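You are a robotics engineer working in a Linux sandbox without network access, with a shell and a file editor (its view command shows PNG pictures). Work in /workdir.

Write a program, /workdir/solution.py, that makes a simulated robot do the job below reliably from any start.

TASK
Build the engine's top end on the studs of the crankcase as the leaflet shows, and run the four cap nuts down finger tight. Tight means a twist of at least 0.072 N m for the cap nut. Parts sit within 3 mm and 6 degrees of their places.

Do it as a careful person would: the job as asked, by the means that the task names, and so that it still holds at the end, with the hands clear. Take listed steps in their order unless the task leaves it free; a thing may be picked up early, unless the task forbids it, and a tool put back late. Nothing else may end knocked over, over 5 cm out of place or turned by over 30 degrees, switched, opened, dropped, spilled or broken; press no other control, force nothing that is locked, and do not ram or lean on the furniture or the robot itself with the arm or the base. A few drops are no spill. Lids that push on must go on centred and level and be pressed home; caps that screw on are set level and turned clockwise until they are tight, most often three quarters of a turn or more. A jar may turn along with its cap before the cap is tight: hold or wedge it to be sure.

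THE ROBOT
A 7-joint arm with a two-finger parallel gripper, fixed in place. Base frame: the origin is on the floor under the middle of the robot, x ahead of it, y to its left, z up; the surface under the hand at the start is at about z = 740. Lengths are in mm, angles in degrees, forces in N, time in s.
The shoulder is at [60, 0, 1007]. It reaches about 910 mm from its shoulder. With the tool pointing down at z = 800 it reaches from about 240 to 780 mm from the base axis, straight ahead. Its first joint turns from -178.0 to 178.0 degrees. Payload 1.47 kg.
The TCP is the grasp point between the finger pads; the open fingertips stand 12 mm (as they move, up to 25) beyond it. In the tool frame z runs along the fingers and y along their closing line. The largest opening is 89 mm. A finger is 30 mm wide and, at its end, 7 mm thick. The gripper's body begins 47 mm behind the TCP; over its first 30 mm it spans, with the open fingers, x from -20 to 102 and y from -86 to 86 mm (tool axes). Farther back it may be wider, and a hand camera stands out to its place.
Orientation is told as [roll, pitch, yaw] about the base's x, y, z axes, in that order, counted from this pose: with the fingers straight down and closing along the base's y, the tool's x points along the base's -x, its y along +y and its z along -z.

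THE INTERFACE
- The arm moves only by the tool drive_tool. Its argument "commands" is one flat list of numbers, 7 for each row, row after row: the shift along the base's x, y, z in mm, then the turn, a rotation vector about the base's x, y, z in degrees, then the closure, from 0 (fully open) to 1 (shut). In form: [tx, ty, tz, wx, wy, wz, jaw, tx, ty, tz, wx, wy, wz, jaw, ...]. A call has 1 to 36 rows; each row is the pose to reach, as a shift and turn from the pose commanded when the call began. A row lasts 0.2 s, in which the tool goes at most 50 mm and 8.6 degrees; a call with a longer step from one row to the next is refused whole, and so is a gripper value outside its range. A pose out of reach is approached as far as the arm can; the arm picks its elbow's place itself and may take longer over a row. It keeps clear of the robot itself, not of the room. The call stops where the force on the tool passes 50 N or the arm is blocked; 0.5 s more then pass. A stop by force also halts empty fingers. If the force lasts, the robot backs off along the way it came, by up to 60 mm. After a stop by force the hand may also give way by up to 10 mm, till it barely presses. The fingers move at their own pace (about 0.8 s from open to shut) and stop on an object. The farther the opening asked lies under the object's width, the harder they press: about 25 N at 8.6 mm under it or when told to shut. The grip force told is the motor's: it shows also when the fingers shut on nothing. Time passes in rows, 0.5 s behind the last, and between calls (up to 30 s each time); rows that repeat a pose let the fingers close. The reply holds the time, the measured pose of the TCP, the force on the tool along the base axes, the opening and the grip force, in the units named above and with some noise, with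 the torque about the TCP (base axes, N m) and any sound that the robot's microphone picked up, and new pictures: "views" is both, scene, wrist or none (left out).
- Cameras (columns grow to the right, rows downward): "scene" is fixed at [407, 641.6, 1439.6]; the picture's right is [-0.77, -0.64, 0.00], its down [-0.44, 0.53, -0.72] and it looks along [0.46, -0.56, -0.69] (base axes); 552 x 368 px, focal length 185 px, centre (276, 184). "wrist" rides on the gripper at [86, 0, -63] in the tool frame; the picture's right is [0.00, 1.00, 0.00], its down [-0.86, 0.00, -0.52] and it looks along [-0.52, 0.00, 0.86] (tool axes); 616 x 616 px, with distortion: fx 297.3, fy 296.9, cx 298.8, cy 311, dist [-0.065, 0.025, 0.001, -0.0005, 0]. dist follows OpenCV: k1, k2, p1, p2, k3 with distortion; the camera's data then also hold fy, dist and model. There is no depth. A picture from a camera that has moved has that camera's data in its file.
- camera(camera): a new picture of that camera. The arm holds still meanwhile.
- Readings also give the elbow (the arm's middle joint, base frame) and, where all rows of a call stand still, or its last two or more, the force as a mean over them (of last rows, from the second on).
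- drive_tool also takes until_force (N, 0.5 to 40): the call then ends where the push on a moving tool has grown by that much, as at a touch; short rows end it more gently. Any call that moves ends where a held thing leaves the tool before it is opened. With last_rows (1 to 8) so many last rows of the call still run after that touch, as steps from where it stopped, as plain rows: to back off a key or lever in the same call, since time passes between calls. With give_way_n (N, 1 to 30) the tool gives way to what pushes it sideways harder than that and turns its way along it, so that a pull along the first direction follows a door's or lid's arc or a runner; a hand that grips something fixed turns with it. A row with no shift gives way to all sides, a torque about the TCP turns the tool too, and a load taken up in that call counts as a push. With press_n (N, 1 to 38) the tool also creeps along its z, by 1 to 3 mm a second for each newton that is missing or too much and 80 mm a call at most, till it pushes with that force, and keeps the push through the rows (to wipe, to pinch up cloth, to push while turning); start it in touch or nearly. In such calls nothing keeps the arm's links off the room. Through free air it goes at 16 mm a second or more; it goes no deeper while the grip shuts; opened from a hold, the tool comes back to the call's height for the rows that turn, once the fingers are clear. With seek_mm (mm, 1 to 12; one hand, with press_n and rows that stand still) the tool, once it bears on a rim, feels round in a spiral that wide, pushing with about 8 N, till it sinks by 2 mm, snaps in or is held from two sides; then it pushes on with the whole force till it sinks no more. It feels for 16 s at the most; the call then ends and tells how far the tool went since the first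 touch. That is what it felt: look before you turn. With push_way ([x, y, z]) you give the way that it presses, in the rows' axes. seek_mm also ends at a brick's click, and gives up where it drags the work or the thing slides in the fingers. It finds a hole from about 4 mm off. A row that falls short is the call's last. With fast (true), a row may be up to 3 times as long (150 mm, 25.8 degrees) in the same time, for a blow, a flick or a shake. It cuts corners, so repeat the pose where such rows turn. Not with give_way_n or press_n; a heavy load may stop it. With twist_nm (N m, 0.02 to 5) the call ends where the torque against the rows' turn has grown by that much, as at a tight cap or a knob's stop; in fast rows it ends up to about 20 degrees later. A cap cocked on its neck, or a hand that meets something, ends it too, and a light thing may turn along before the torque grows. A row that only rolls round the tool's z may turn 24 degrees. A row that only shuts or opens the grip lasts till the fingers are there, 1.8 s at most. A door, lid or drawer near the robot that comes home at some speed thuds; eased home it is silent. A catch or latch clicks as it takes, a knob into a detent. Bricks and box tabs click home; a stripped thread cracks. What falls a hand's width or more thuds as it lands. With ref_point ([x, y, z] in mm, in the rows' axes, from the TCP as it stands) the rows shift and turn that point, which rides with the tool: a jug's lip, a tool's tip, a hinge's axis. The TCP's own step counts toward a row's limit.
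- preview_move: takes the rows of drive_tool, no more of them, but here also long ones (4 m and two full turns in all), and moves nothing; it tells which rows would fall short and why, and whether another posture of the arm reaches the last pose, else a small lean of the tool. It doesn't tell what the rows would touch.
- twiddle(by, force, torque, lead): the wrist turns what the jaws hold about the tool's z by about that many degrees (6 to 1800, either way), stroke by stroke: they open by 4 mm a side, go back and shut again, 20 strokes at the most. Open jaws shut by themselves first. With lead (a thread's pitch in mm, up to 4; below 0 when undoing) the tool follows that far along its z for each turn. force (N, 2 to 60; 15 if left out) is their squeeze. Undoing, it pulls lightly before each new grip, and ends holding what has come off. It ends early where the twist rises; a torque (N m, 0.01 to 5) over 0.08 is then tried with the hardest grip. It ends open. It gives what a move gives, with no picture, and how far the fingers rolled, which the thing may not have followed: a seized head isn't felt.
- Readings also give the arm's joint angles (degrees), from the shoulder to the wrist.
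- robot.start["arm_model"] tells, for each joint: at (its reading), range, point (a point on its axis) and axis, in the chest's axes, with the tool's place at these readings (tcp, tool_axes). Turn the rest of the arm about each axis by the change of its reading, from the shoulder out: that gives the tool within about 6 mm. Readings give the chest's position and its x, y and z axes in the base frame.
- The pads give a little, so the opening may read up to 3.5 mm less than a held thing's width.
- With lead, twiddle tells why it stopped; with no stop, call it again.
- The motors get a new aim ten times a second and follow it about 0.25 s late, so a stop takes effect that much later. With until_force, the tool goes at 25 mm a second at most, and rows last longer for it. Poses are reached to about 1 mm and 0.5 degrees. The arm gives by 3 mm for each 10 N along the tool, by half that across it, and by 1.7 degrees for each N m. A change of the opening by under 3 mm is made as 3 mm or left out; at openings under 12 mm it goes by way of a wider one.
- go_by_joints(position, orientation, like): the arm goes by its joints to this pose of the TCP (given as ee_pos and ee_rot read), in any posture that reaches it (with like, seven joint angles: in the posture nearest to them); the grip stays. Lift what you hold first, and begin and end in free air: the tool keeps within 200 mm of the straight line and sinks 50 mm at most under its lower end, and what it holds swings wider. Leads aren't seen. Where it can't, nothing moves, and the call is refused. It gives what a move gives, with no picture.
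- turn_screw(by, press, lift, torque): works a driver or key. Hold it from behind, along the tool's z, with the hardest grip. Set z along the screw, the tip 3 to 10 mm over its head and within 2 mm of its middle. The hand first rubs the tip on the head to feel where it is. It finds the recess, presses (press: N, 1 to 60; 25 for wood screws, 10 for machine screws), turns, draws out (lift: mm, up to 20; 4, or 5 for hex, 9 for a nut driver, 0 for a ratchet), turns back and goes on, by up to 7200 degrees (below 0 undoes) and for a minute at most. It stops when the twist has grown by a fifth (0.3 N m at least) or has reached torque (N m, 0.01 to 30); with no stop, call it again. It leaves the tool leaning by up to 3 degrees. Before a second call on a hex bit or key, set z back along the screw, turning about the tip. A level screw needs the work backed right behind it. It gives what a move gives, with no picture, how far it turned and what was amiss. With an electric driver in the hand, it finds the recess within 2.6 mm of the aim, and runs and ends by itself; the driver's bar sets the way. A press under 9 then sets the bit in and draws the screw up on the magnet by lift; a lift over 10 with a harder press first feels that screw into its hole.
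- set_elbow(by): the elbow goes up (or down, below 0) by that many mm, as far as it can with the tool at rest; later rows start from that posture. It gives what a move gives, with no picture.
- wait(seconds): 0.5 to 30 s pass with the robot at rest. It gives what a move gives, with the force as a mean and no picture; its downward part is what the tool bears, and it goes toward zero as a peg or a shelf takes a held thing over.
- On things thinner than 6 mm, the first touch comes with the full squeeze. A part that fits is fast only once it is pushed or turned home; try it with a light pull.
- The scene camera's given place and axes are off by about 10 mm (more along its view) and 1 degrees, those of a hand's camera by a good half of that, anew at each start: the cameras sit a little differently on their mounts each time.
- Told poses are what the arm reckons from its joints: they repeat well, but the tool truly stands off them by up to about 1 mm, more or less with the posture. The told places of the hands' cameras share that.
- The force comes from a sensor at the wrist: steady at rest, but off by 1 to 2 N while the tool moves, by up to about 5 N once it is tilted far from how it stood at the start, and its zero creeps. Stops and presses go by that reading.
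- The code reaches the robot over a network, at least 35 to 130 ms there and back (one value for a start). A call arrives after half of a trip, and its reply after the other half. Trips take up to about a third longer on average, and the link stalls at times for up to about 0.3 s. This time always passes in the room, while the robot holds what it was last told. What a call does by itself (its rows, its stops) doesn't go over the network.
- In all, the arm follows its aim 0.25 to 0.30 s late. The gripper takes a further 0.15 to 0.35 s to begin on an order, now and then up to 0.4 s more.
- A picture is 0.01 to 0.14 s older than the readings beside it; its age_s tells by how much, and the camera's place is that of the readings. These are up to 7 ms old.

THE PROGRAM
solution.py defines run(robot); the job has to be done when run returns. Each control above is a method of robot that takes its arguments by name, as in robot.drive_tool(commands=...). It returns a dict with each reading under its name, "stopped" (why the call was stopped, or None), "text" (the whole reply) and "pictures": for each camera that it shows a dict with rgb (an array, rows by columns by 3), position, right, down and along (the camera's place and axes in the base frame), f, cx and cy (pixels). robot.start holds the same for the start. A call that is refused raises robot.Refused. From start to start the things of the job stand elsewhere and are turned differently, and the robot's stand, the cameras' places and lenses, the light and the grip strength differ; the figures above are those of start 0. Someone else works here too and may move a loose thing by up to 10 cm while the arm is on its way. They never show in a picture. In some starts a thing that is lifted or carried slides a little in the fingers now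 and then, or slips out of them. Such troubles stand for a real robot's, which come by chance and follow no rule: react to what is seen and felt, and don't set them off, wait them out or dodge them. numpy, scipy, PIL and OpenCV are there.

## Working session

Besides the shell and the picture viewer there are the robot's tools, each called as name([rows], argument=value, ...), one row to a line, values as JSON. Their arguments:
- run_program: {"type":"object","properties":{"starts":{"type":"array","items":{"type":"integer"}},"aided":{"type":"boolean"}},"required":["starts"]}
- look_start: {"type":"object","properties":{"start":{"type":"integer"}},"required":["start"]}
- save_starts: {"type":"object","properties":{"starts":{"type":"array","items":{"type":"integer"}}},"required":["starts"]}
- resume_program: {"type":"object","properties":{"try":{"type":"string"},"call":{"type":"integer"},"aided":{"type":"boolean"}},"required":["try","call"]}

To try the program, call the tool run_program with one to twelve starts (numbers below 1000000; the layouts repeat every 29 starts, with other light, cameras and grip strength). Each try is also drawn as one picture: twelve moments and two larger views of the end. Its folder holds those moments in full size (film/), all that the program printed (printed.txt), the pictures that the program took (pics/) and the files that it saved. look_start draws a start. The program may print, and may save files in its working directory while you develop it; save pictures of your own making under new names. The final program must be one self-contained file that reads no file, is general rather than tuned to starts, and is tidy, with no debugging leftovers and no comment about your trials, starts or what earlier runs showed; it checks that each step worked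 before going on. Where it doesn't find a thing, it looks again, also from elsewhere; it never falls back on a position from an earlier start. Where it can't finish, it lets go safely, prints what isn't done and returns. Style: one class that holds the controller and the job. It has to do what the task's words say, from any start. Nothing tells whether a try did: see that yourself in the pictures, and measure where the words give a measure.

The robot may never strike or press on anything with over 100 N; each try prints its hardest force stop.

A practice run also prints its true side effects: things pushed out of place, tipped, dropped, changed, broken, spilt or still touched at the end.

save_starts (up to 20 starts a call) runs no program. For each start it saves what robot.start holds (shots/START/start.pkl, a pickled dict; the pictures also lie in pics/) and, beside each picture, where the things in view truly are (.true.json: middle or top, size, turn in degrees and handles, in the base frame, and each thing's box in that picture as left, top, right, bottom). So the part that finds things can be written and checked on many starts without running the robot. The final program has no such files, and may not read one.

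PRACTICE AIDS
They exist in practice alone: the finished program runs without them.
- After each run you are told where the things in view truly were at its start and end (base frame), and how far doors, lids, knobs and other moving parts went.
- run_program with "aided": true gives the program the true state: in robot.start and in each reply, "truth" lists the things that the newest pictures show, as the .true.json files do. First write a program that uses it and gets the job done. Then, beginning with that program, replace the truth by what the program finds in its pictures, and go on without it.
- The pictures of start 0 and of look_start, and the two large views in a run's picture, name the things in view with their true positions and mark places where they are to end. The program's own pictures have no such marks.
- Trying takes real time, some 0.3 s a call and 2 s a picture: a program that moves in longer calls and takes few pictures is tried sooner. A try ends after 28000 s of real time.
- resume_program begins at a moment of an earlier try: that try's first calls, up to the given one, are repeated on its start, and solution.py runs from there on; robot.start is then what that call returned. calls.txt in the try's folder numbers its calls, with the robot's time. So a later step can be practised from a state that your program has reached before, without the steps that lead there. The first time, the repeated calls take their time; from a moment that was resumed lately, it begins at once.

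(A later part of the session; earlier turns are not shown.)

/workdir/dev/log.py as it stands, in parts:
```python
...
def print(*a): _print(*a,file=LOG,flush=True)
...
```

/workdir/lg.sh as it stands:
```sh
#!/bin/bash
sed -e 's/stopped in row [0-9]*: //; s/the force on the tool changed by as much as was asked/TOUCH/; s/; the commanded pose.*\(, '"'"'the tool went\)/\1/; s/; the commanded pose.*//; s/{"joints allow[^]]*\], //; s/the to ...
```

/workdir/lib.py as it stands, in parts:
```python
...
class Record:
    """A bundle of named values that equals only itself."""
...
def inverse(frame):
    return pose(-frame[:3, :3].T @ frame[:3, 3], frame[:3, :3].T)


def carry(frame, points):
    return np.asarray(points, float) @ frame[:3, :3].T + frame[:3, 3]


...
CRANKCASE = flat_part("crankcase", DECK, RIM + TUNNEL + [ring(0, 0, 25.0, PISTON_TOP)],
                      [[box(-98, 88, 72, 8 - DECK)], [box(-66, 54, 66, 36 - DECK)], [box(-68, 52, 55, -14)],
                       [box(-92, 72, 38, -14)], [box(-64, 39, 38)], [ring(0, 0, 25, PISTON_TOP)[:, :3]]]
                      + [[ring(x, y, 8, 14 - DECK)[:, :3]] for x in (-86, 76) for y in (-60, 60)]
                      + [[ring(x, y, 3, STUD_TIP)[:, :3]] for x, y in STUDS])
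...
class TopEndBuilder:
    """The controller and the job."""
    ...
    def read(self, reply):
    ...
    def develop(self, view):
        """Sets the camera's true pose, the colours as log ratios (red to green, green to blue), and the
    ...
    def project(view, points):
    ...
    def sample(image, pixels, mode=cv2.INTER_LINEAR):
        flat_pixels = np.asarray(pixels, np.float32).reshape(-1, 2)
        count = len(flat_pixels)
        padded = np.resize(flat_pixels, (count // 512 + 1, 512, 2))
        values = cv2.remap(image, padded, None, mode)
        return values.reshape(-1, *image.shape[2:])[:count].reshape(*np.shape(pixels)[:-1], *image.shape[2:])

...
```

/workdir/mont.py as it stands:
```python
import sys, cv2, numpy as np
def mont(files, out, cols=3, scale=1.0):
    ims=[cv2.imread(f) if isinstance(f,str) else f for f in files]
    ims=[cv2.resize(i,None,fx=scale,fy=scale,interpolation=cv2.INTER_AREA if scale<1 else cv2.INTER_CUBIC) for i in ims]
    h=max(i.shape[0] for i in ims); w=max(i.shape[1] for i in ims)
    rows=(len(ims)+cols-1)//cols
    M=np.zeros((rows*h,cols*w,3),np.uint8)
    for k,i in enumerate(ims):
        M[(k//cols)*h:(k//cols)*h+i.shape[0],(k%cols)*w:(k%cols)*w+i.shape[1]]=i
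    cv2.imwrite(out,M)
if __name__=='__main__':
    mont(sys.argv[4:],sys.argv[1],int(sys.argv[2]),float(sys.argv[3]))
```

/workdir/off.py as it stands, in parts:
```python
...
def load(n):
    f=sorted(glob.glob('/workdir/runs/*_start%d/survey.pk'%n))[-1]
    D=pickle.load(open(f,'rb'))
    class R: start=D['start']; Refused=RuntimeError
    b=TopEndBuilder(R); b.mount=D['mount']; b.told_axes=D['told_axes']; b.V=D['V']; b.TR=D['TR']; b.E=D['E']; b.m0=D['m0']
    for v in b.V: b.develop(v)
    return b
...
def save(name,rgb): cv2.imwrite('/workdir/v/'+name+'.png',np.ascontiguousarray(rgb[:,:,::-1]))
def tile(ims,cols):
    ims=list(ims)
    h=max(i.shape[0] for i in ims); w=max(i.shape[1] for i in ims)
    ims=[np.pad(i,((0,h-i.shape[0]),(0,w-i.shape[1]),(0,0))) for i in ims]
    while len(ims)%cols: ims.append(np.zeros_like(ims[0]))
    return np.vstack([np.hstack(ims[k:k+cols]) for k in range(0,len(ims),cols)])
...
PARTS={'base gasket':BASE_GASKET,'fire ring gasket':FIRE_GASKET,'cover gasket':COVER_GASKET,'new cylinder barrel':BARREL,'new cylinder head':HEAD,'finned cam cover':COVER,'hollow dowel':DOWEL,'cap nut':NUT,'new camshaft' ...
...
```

```bash
cd /workdir; ./lg.sh runs/028_start0/log.txt | head -130; cat runs/029_start0/printed.txt | head
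```

```text
  84 cal 3951
  84 stock bk0.98 rk0.81 bl0.88 hd0.89 cr0.90 bt0.90 ft0.87 ct0.92 ct0.61 ct0.88 ct0.86 ct0.86 ct0.85 dl0.63 dl0.55 dl0.54 dl0.44
  84 engine [479.9 200.7 840. ] -89.86
  84 == dowel #38
 124   locate dowel [-75, -222, 0] r349 moved 0.3 e [0.5 0.7 0.2] tilt 0/1
 124   take dowel lean 36 roll 0 open 23 cost 5.4 seat
 148   held w10.0
 159   inspect [0. 0. 0.] [0. 0. 0.] e [-0.1  0.1  0.6] tilt 0/0
 169   lowered to -0.3 [0. 0. 0.]
 183   sits True e [0.8 0.1 0. ] tilt 2/0
 183 == dowel #78
 206   locate dowel [27, 153, 0] r597 moved 0.8 e [ 0. -0.  0.] tilt 0/1
 206   take dowel lean 30 roll 0 open 23 cost 5.4 seat
 234   held w10.0
 238   inspect [0. 0. 0.] [0. 0. 0.] e [0.4 0.2 0.1] tilt 1/0
 246   lowered to +0.1 [-0.5  0.2  0.7]
 261   sits True e [0.6 0.2 0. ] tilt 1/0
 261 == base gasket #123
 276   locate base gasket [-235, -195, 13] r501 moved 0.1 e [0.6 0.4 0.2] tilt 0/1 yaw -0.2
 276   take base gasket lean 35 roll -1 open 84 cost 2.5 seat
 297   held w74.0
 303   inspect [0. 0. 0.] [0. 0. 0.] e [ 0.7 -0.1  0.8] tilt 3/0 yaw -0.2
      #152 drive z862.4 F[0.1, 0.4, 0.7] w74.0 TOUCH
      #153 drive z860.7 F[-0.5, 0.5, -0.2] w74.0 it sank and bears again, or is held from two sides, 'went': [-0.4, -0.7, -1.6], 'stopped in row 3': '
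 320   lowered to +1.4 [-1.  -0.1  8. ]
 338   sits True e [1.1 0.2 0.5] tilt 0/0 yaw -0.1
 338 == barrel #165
 347   locate barrel [244, -143, 77] r271 moved 0.4 e [-0.5  0.4 -0.8] tilt 0/1 yaw -0.1
 347   take barrel lean -0 roll 1 open 37 cost 3.7 seat
      #187 drive z849.8 F[-0.2, -0.1, 0.3] w0.0 the held thing left the tool
the barrel has left the fingers; trying again
 422 stock bk0.95 rk0.76 bl0.77 hd0.92 cr0.90 ft0.88 ct0.92 ct0.64 ct0.88 ct0.87 ct0.87 ct0.84 dl0.61 dl0.60
 444   locate barrel [245, -141, 76] r273 moved 0.3 e [-0.2 -0.3 -0.3] tilt 0/0 yaw -0.1
 444   take barrel lean 0 roll -0 open 37 cost 3.7 seat
 467   held w25.6
 473   inspect [ 0.2 -0.2 -0.3] [-0.4  0.1 -0.1] e [-0.3 -0.1 -1. ] tilt 0/0 yaw -0.3
 481   lowered to -0.6 [-0.6 -0.4 -6.8]
 495   sits True e [-0.4  0.2  0. ] tilt 0/0 yaw -0.1
 495 == dowel #250
 514   locate dowel [-146, 99, 0] r628 moved 0.5 e [ 0.3  0.8 -0.2] tilt 0/2
 514   take dowel lean -0 roll 0 open 23 cost 2.1 seat
 537   held w10.0
 545   inspect [0. 0. 0.] [0. 0. 0.] e [ 0.5 -0.4 -0.7] tilt 2/0
 550   lowered to -0.2 [-0.3 -0.5  0.2]
 563   sits True e [-0.2  0.1  0. ] tilt 2/0
 563 == dowel #289
 575   locate dowel [-80, 125, 0] r615 moved 0.3 e [ 0.6 -0.2 -0.2] tilt 0/1
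 575   take dowel lean 30 roll 0 open 23 cost 2.4 seat
 597   held w10.0
 602   inspect [0. 0. 0.] [0. 0. 0.] e [ 0.1  0.3 -0.1] tilt 0/0
 610   lowered to +0.0 [-0.6 -0.4  0.3]
 624   sits True e [-0.4  0.2  0. ] tilt 1/0
 624 == fire ring gasket #327
 634   locate fire ring gasket [-239, -83, 14] r563 moved 0.3 e [-0.1  0.5 -0.2] tilt 0/0 yaw -0.1
 634   take fire ring gasket lean 35 roll -0 open 84 cost 2.7 seat
 656   held w74.0
 661   inspect [0. 0. 0.] [0. 0. 0.] e [0.3 0.2 1. ] tilt 2/0 yaw 0.1
      #352 drive z928.4 F[-0.4, -0.1, 1.0] w74.0 TOUCH
      #353 drive z928.4 F[-1.0, -1.2, 8.1] w74.0 None 'went': [-1.0, -0.1, 0.0]}
      #354 drive z928.4 F[-0.7, -0.6, 1.5] w74.0 TOUCH
      #355 drive z928.1 F[8.4, -0.2, 7.9] w74.0 None 'went': [-0.2, -0.6, 0.0]}
 704   lowered to +2.3 [ 8.7  0.4 11. ]
 719   sits True e [0.1 0.2 0.2] tilt 0/0 yaw -0.1
 719 == head #367
 730   locate head [232, 27, 53] r440 moved 0.4 e [ 0.6 -0.2 -0.7] tilt 0/0 yaw -0.3
 730   take head lean 0 roll 0 open 38 cost 0.6 seat
 751   held w26.8
 756   inspect [0.4 0.3 0.1] [ 0.3  0.2 -0.1] e [ 0.1 -0.1 -1.1] tilt 1/1 yaw -0.1
 764   lowered to +0.6 [ 0.6  0.7 -4.8]
 781   sits True e [-0.4  0.2  0.5] tilt 0/0 yaw -0.1
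 781 == camshaft #406
 798   locate camshaft [116, 15, 15] r440 moved 1.2 e [ 0.3  0.2 -0.1] tilt 2/93 yaw -0.1
 798   take camshaft lean 3 roll -10 open 31 cost 4.0 seat
 817   held w21.6
 823   inspect [-3.7 -1.2  4. ] [0.1 2.1 3.4] e [4.5 0.1 2. ] tilt 4/88 yaw -1.6
 830   lowered to +2.2 [0.8 0.3 2.6]
 848   sits True e [2.  0.2 5. ] tilt 14/90 yaw -1.1
 848 == cover gasket #447
 858   locate cover gasket [-243, 29, 14] r638 moved 0.3 e [ 0.5  0.7 -0.1] tilt 0/1 yaw -0.0
 858   take cover gasket lean 0 roll 1 open 84 cost 1.0 seat
 876   held w74.0
 881   inspect [0. 0. 0.] [0. 0. 0.] e [0.3 0.5 0.2] tilt 3/0 yaw -0.2
      #474 drive z976.6 F[-0.5, -0.2, 0.9] w74.0 TOUCH
      #475 drive z976.8 F[-0.5, 1.6, 0.9] w74.0 it sank and bears again, or is held from two sides, 'went': [-1.8, -2.9, 0.2], 'stopped in row 3': 'it
      #476 drive z976.8 F[-0.3, 0.2, 1.0] w74.0 TOUCH
      #477 drive z976.6 F[2.7, 1.8, 8.4] w74.0 None 'went': [1.9, 0.8, 0.0]}
      #478 drive z976.8 F[0.1, 1.1, 1.6] w74.0 TOUCH
      #479 drive z976.4 F[-2.8, -10.3, 10.3] w74.0 None 'went': [2.3, 4.2, 0.0]}
 931   lowered to +3.1 [-0.6 -1.6  7.9]
 942   sits True e [-0.9  1.2  0. ] tilt 0/0 yaw -1.1
 942 == cover #487
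 953   locate cover [258, 154, 26] r569 moved 0.8 e [ 0.3 -0.1 -1.1] tilt 0/0 yaw 0.0
 953   take cover lean -0 roll -0 open 58 cost 0.6 seat
 974   held w44.0
 980   inspect [1.1 0.3 0.1] [-0.   0.6  0.2] e [-0.8  0.8 -0.5] tilt 0/1 yaw 0.1
      #518 drive z1022.5 F[-0.5, -0.6, -1.0] w44.0 TOUCH
      #519 drive z989.6 F[-1.3, 4.7, 6.7] w44.0 None 'went': [-0.8, -1.0, -0.7]}
1004   lowered to +0.1 [-0.2 -1.4  5.5]
1021   sits True e [1.1 0.2 0. ] tilt 0/0 yaw 0.9
1021 == cap nut #528
1044   locate cap nut [112, 108, 0] r531 moved 0.6 e [ 0.1  0.2 -0.8] tilt 0/0
1044   take cap nut lean -0 roll 0 open 26 cost 0.0 seat
1064   held w12.0
1068   inspect [0. 0. 0.] [0. 0. 0.] e [-0.1  0.7 -0. ] tilt 0/0
      #555 drive z1019.6 F[-1.1, -0.9, 0.2] w12.0 TOUCH
      #566 twidd z1012.8 F[-0.4, -0.5, 0.3] w19.6 it turns too hard, or the strokes slip, at about 0.11 N m {'fingers rolled': 690.0, 'strokes': 7}
1243   sits True e [0.8 0.1 0.2] tilt 0/0
1243 == cap nut #573
1264   locate cap nut [-283, 110, 0] r724 moved 0.4 e [ 0.7  0.3 -0.2] tilt 0/0
1264   take cap nut lean -12 roll 0 open 26 cost 7.6 PARK
1289   held w13.6
      #596 drive z892.7 F[-0.7, -0.5, 0.5] w0.0 the held thing left the tool
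the cap nut has left the fingers; trying again
1350 stock bk0.93 rk0.78 ct0.88 ct0.88 ct0.83
1372   locate cap nut [139, 118, 0] r537 moved 0.2 e [ 1.1  0.3 -0.8] tilt 0/0
1372   take cap nut lean -0 roll 0 open 26 cost 0.0 seat
1394   held w12.0
1400   inspect [0. 0. 0.] [0. 0. 0.] e [ 0.6 -0.3 -0.2] tilt 0/0
      #651 drive z1019.7 F[-0.6, -0.9, 0.3] w12.0 TOUCH
      #659 twidd z1013.7 F[-0.4, -0.8, -0.6] w19.2 the twist at the wrist rose to the torque asked for {'fingers rolled': 2.0, 'strokes': 2}
1577   sits True e [0.6 0.2 0.2] tilt 0/0
1577 == cap nut #666
1591   locate cap nut [-23, 106, 0] r572 moved 0.6 e [ 1.   0.2 -0.2] tilt 0/0
1591   take cap nut lean 12 roll 0 open 26 cost 7.6 PARK
1613   held w13.6
1633   parked cap nut [168, 116, 0] r531
1648   locate cap nut [168, 115, 0] r530 moved 1.1 e [ 0.2  0.1 -0.8] tilt 0/0
1648   take cap nut lean -0 roll 0 open 26 cost 0.0 seat
1671   held w12.4
1676   inspect [0. 0. 0.] [0. 0. 0.] e [ 0.4 -0.2 -0. ] tilt 2/0
```

```bash
cd /workdir; ls -t v | head -80 | tr '\n' ' '; ls v | grep -i leaf; ls start0/pics; cat runs/028_start3/printed.txt
```

```text
m.png map19.png map7.png map18.png map6.png map17.png map5.png map16.png map4.png map14.png map3.png map12.png map2.png map10.png map1.png map8.png map0.png a.png b.png 000_scene.json
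000_scene.png
000_wrist.json
000_wrist.png
```

View /workdir/runs/028_start3/film.png

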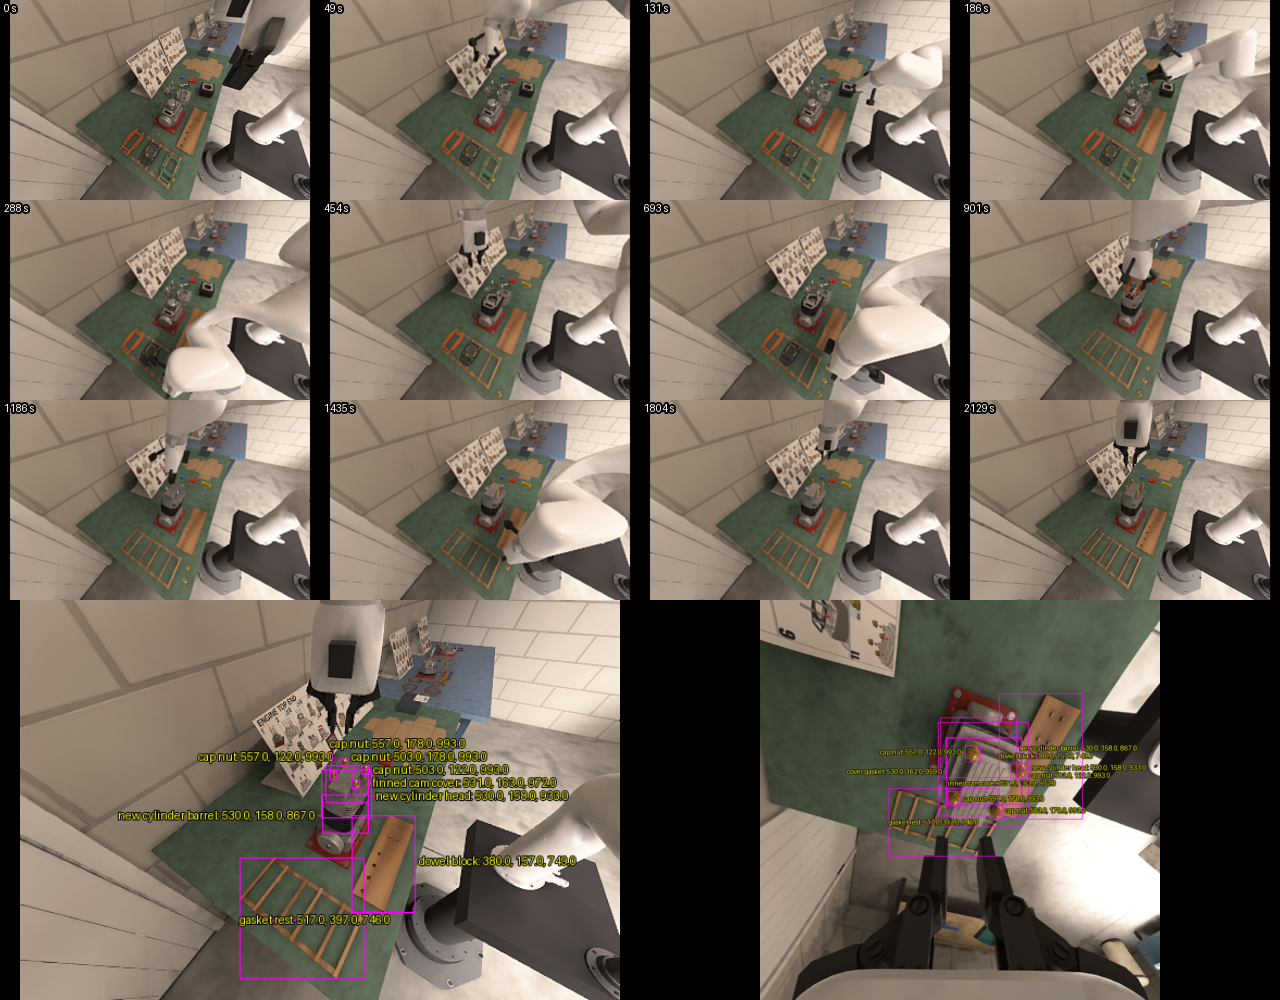

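```bash
cd /workdir; for d in runs/00[1-6]*; do echo $d $(ls $d | tr '\n' ' ') $(ls $d/pics | wc -l); done; ls pics shots | head -30
```

```text
runs/002_start1 pics 4
runs/003_start0 calls.txt film film.png leaf0.pkl leaf0.png leaf1.pkl leaf1.png leaf2.pkl leaf2.png leaf3.pkl leaf3.png leaf4.pkl leaf4.png leaf5.pkl leaf5.png leaf6.pkl leaf6.png leaf7.pkl leaf7.png leaf8.pkl leaf8.png leaf_all.pkl leaf_all.png pics printed.txt solution.py 24
runs/004_start0 barrel_s.pkl barrel_s.png barrel_top.pkl barrel_top.png block1.pkl block1.png block2.pkl block2.png calls.txt cam_top.pkl cam_top.png case_s1.pkl case_s1.png case_s2.pkl case_s2.png case_s3.pkl case_s3.png case_top.pkl case_top.png cover_s.pkl cover_s.png cover_top.pkl cover_top.png film film.png g1_top.pkl g1_top.png g2_top.pkl g2_top.png g3_top.pkl g3_top.png g_s.pkl g_s.png head_s.pkl head_s.png head_s2.pkl head_s2.png head_top.pkl head_top.png nut_s.pkl nut_s.png pics printed.txt solution.py 44
runs/005_start0 barrel_s.pkl barrel_s.png barrel_s2.pkl barrel_s2.png barrel_top1.pkl barrel_top1.png barrel_top2.pkl barrel_top2.png block1.pkl block1.png calls.txt cam_top.pkl cam_top.png case_s1.pkl case_s1.png case_s4.pkl case_s4.png case_top.pkl case_top.png case_top2.pkl case_top2.png cover_s.pkl cover_s.png cover_top.pkl cover_top.png film film.png g1_top.pkl g1_top.png g2_top.pkl g2_top.png g3_top.pkl g3_top.png head_s.pkl head_s.png head_s2.pkl head_s2.png head_top0.pkl head_top0.png head_top1.pkl head_top1.png head_top2.pkl head_top2.png nut_s.pkl nut_s.png pics printed.txt solution.py 48
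runs/006_start0 calls.txt dow0.pkl dow0.png dow1.pkl dow1.png dow2.pkl dow2.png dow3.pkl dow3.png dow4.pkl dow4.png dow5.pkl dow5.png film film.png gas0.pkl gas0.png gas1.pkl gas1.png gas2.pkl gas2.png gas3.pkl gas3.png gas4.pkl gas4.png gas5.pkl gas5.png jaw100.pkl jaw100.png jaw25.pkl jaw25.png jaw50.pkl jaw50.png jaw75.pkl jaw75.png jaw85.pkl jaw85.png jaw90.pkl jaw90.png pics printed.txt solution.py stud0.pkl stud0.png stud1.pkl stud1.png stud2.pkl stud2.png stud3.pkl stud3.png 48
pics:

shots:
0
1
10
11
12
13
14
15
16
17
18
19
2
3
4
5
6
7
8
9
```

```bash
cd /workdir; python3 mont.py v/m.png 3 1.0 runs/003_start0/leaf{0,1,2,3,4,5,6,7,8}.png; python3 -c "
from PIL import Image; print(Image.open('/workdir/v/m.png').size)"
```

```text
(1848, 1848)
```

View /workdir/v/m.png

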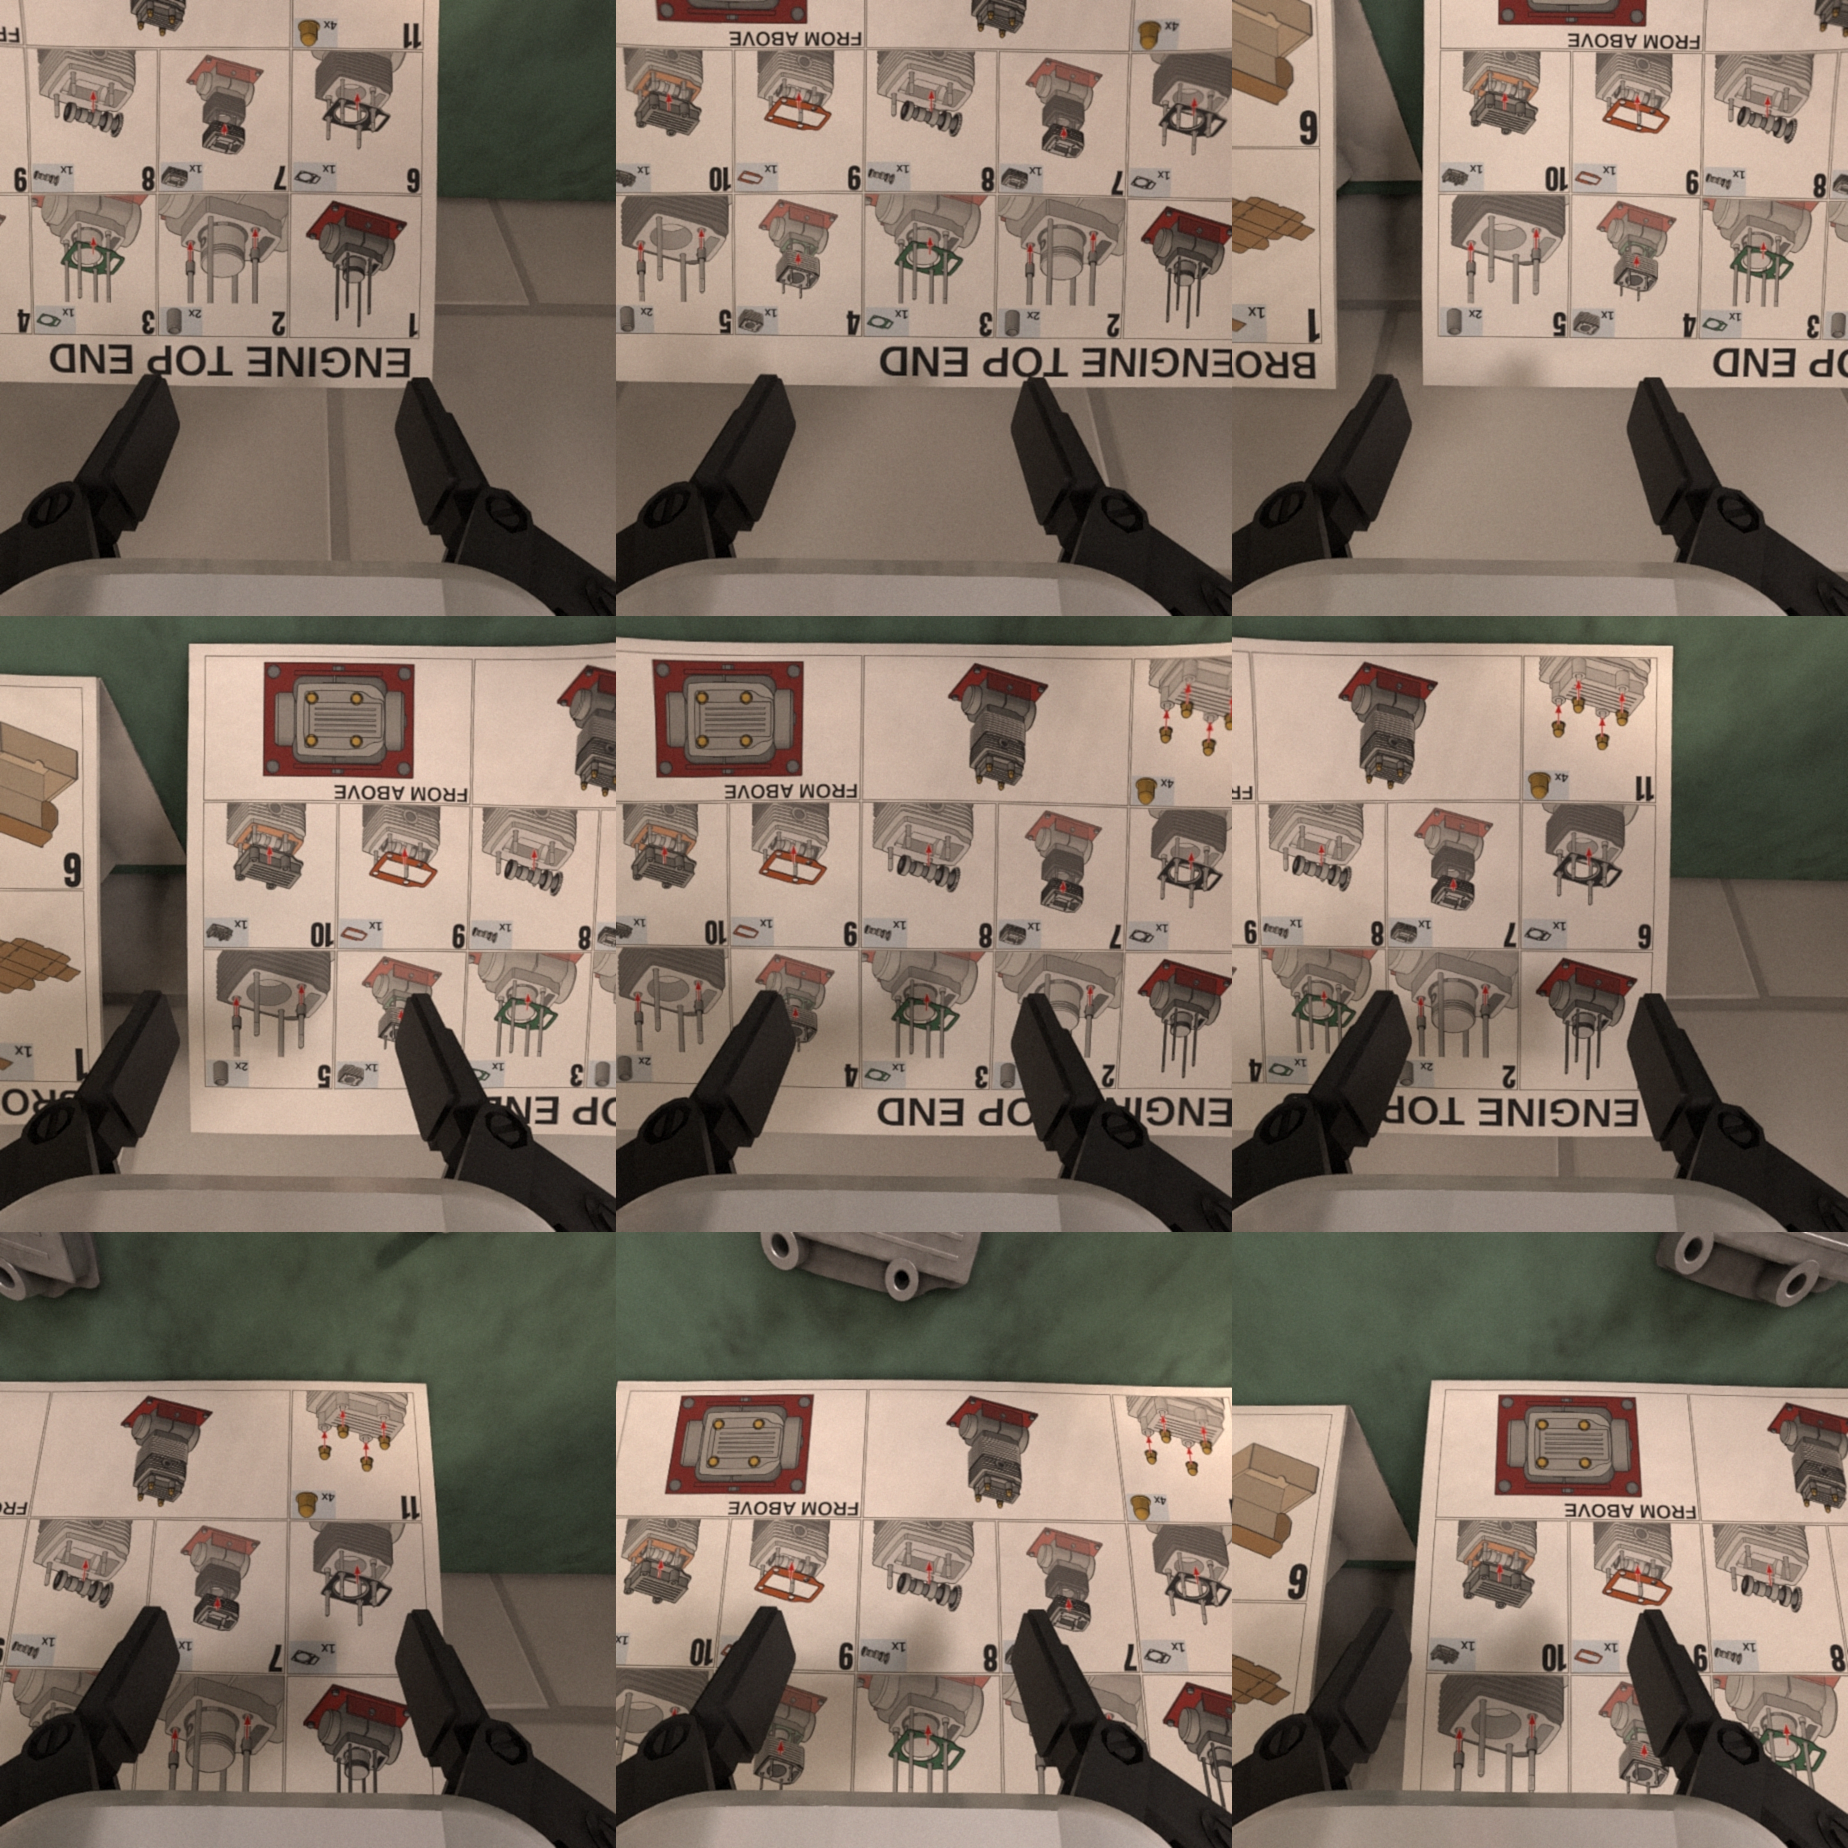

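```bash
cd /workdir; cat >> off.py <<'E'
BY={p.name:p for p in list(PARTS.values())+[CRANKCASE]}
def run(name):
    d=sorted(glob.glob('/workdir/runs/%s'%name))[-1]
    D=pickle.load(open(d+'/meta.pk','rb'))
    class R: start=D['start']; Refused=RuntimeError
    b=TopEndBuilder(R); b.mount,b.told_axes,b.area,b.engine=D['mount'],D['told_axes'],D['area'],D['engine']; b.M=D['meta']; b.dir=d
    b.ground,b.bench_top=pickle.load(open(d+'/ground.pk','rb'))
    return b
def getview(b,m):
    f=b.dir+'/pics/%03d_wrist.png'%m['n']
    v=b.develop(Record(rgb=np.ascontiguousarray(cv2.imread(f)[:,:,::-1]),lens=m['lens'],dist=m['dist'],told=m['told'],tool=m['tool'],width=m['width'])); v.n=m['n']; return v
def state(b,m):
    b.things=[Record(part=BY[k],pose=p,relaid=0) for k,p,_ in m['things']]; b.built=[t for t,(_,_,x) in zip(b.things,m['things']) if x]
    b.tool=b.aim=m['tool']; b.joints=m['joints']; b.width=m['width']
def crop(b,v,P,half=40,size=300):
    c=b.project(v,np.asarray(P,float)); st=v.lens[0,0]/carry(inverse(v.eye),P)[2]*2*half/size
    px=c+st*(np.moveaxis(np.mgrid[:size,:size][::-1],0,-1)-size/2)
    im=b.sample(v.rgb,px,cv2.INTER_CUBIC).copy()
    def dots(Q,col=(255,0,255)):
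        for p in (b.project(v,Q)-c)/st+size/2: cv2.circle(im,tuple(np.round(p*16).astype(int).tolist()),10,col,-1,cv2.LINE_AA,4)
    return im,dots
E
cat > /tmp/a.py <<'E'
import sys; sys.path.insert(0,'/workdir')
from off import *
ims=[]
for r in ('028_start3','028_start0'):
    b=run(r)
    for m in b.M:
        if m['tag']=='sits' and m['info'][0]=='dowel':
            v=getview(b,m); im,d=crop(b,v,carry(m['info'][1],(0,0,14)),25,230); ims.append(np.clip(im*1.4,0,255).astype(np.uint8))
save('m',tile(ims,8))
E
python3 /tmp/a.py
```

```text
[ WARN:0@0.321] global loadsave.cpp:275 findDecoder imread_('/workdir/runs/028_start3/pics/071_wrist.png'): can't open/read file: check file path/integrity
Traceback (most recent call last):
  File "/tmp/a.py", line 8, in <module>
    v=getview(b,m); im,d=crop(b,v,carry(m['info'][1],(0,0,14)),25,230); ims.append(np.clip(im*1.4,0,255).astype(np.uint8))
  File "/workdir/off.py", line 68, in getview
    v=b.develop(Record(rgb=np.ascontiguousarray(cv2.imread(f)[:,:,::-1]),lens=m['lens'],dist=m['dist'],told=m['told'],tool=m['tool'],width=m['width'])); v.n=m['n']; return v
                                                ~~~~~~~~~~~~~^^^^^^^^^^
TypeError: 'NoneType' object is not subscriptable
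```

View /workdir/v/m.png

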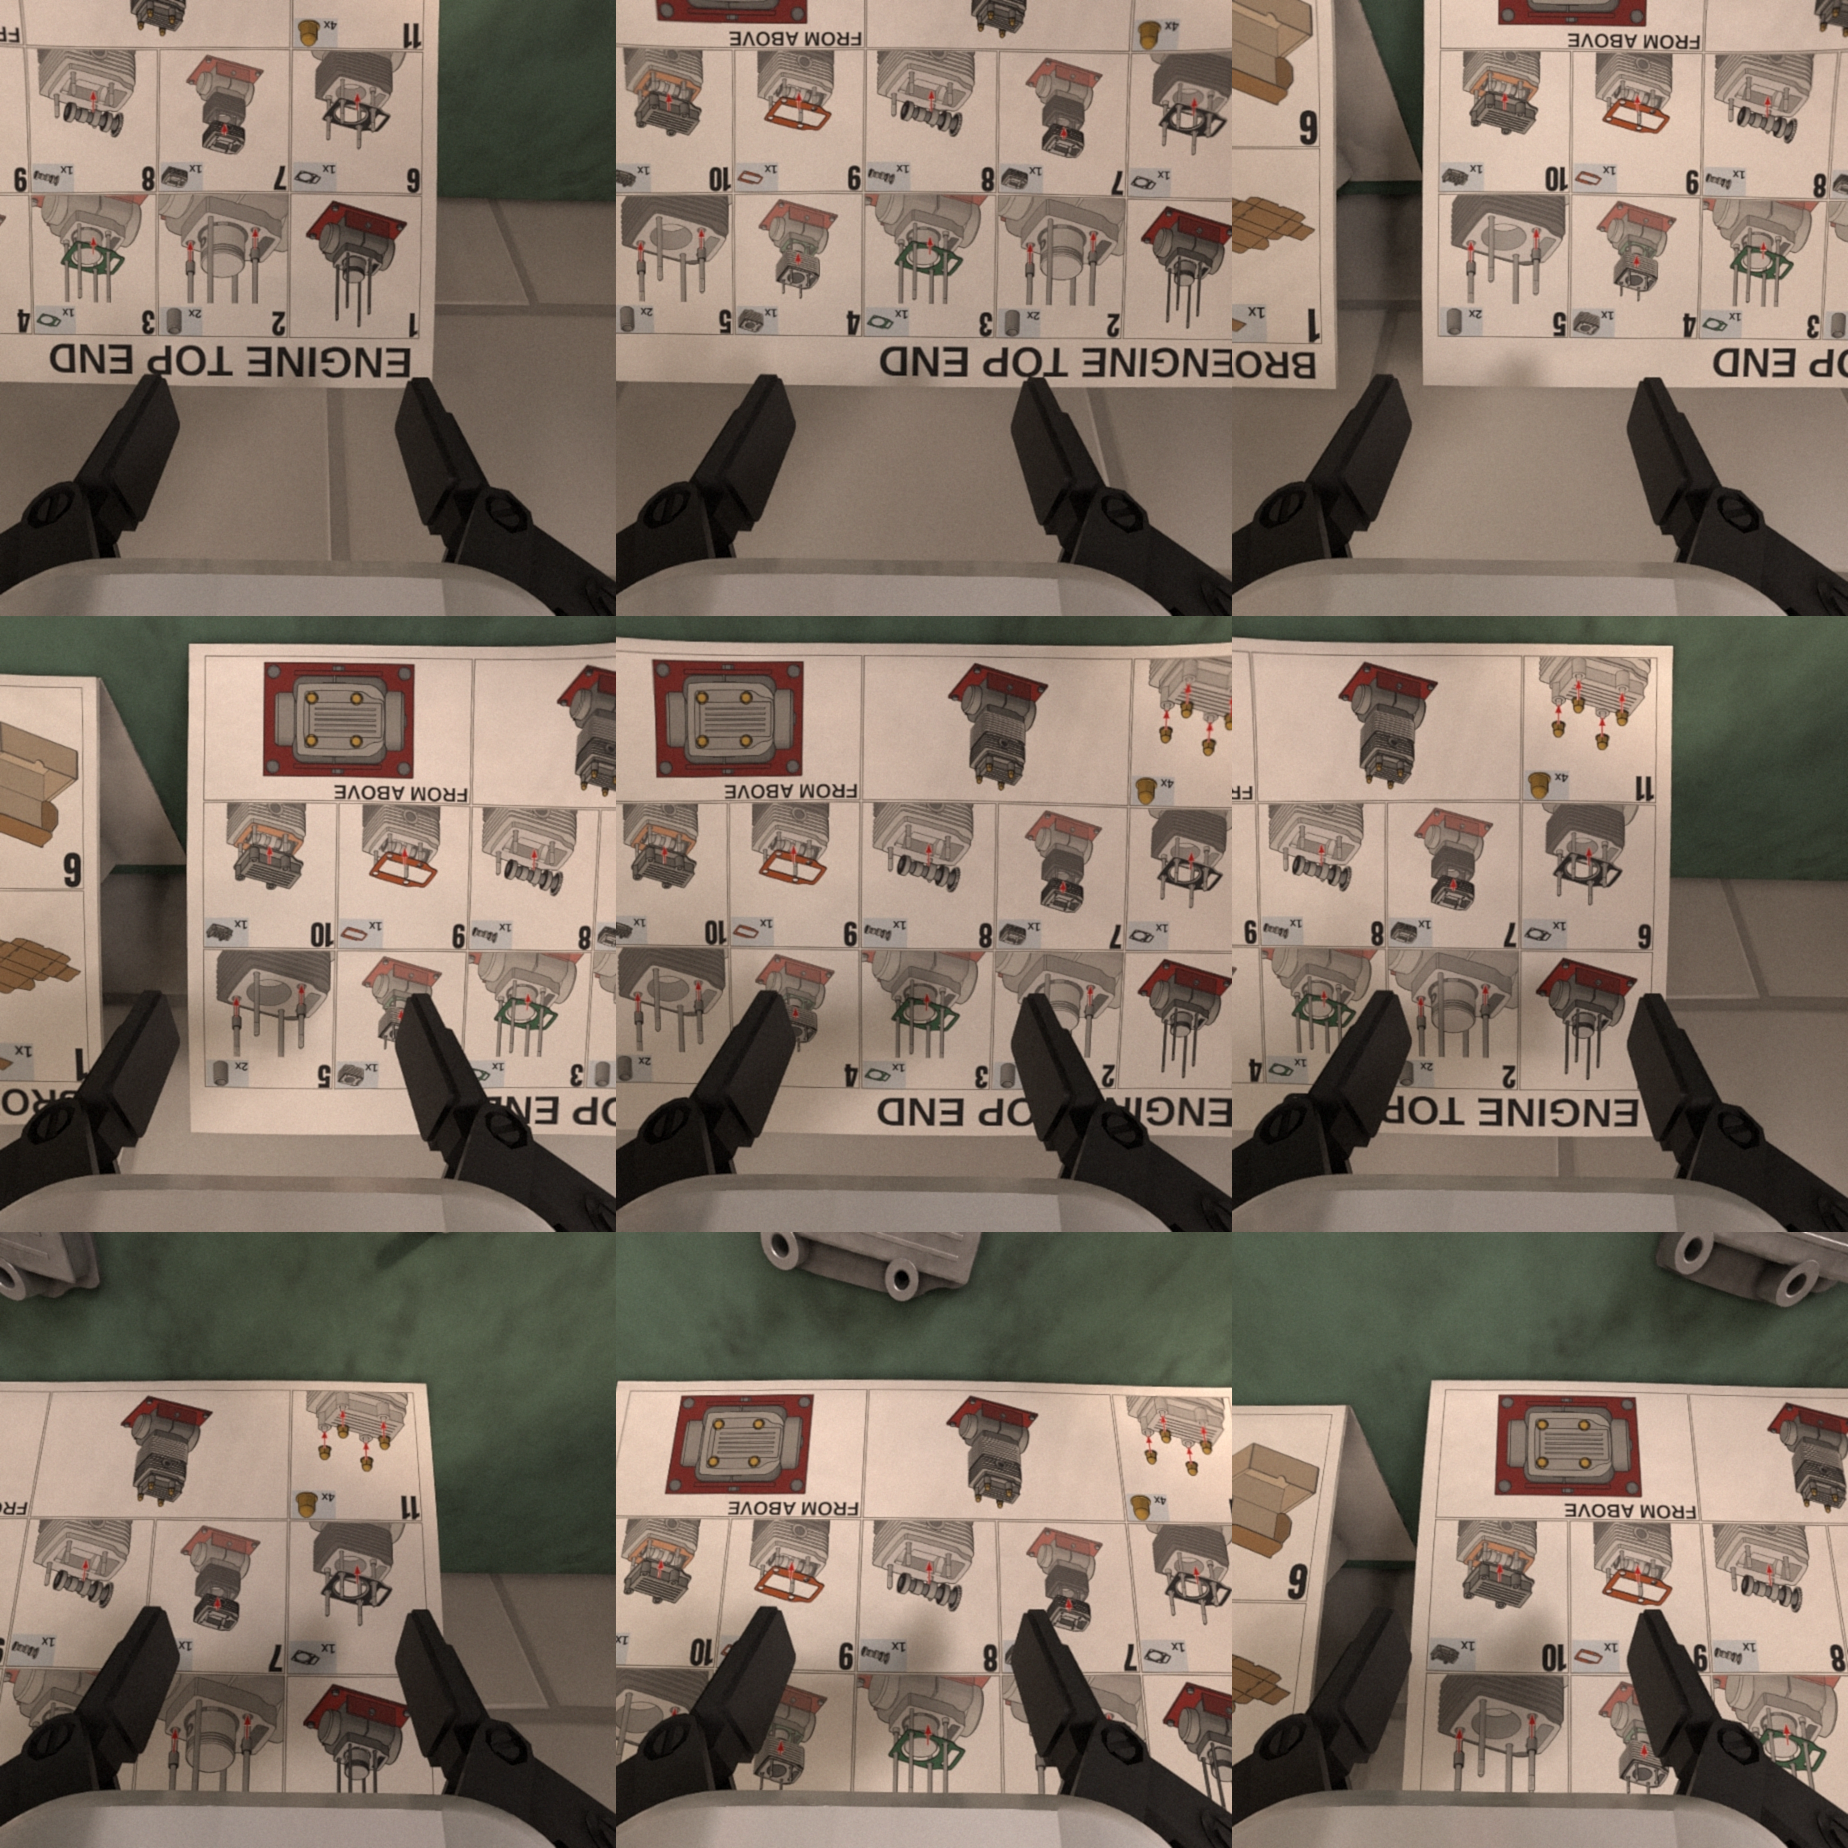

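```bash
cd /workdir; ls runs/028_start3/pics | head -8 | tr '\n' ' '; ls runs/028_start3/pics | wc -l; python3 -c "
from off import *
b=run('028_start3'); print(len(b.M),[m['n'] for m in b.M[:5]])"
```

```text
000_scene.json 000_scene.png 000_wrist.json 000_wrist.png 001_wrist.json 001_wrist.png 003_wrist.json 003_wrist.png 312
154 [1, 3, 5, 7, 10]
```

```bash
cd /workdir; ls runs/028_start3/pics/*wrist.png | xargs -n1 basename | cut -c1-3 | tr '\n' ' '; python3 -c "
from off import *
b=run('028_start3'); print([m['n'] for m in b.M])"; grep -n "wrist" runs/028_start3/calls.txt | sed -n 14,24p | cut -c1-150
```

```text
000 001 003 006 008 013 016 019 023 027 030 034 037 042 045 047 050 054 057 063 077 091 096 101 104 112 127 141 145 148 150 153 156 161 184 186 192 204 219 223 227 229 234 249 264 267 272 276 282 296 308 311 315 318 324 335 346 349 353 355 358 361 366 392 396 399 401 407 433 437 442 454 465 469 472 474 479 494 504 506 509 511 517 529 543 546 549 551 557 569 585 587 590 592 598 609 620 622 625 627 633 650 673 675 678 681 687 699 713 715 719 721 726 740 763 765 769 771 776 783 786 789 791 793 797 799 801 805 807 812 819 822 825 830 833 836 840 842 846 848 853 873 875 877 881 883 886 888 892 897 899 904 918 937 939 [1, 3, 5, 7, 10, 12, 14, 17, 20, 22, 25, 27, 31, 33, 35, 37, 40, 42, 47, 59, 71, 75, 79, 81, 88, 101, 114, 117, 120, 122, 125, 127, 132, 153, 155, 160, 171, 185, 189, 192, 194, 199, 213, 227, 230, 234, 238, 244, 257, 268, 271, 275, 278, 283, 294, 304, 307, 311, 313, 316, 318, 323, 348, 352, 355, 357, 362, 387, 391, 396, 408, 418, 422, 425, 427, 432, 446, 456, 458, 461, 463, 468, 480, 494, 496, 499, 501, 507, 519, 534, 536, 539, 541, 546, 557, 568, 570, 573, 575, 580, 597, 618, 620, 623, 626, 632, 643, 656, 658, 661, 663, 668, 682, 703, 705, 709,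 711, 716, 723, 726, 729, 731, 733, 736, 738, 740, 744, 746, 751, 758, 761, 764, 769, 772, 775, 778, 780, 784, 786, 791, 811, 813, 815, 819, 821, 824, 826, 829, 834, 836, 841, 855, 872, 874]
```

```bash
cd /workdir; python3 - <<'E'
s=open('off.py').read()
s=s.replace("b.dir=d\n","b.dir=d\n    for m,f in zip(b.M,sorted(glob.glob(d+'/pics/*_wrist.png'),key=lambda f:int(f.split('/')[-1].split('_')[0]))[1:]): m['file']=f\n")
s=s.replace("f=b.dir+'/pics/%03d_wrist.png'%m['n']","f=m['file']")
open('off.py','w').write(s)
E
python3 /tmp/a.py && echo ok
```

```text
ok
```

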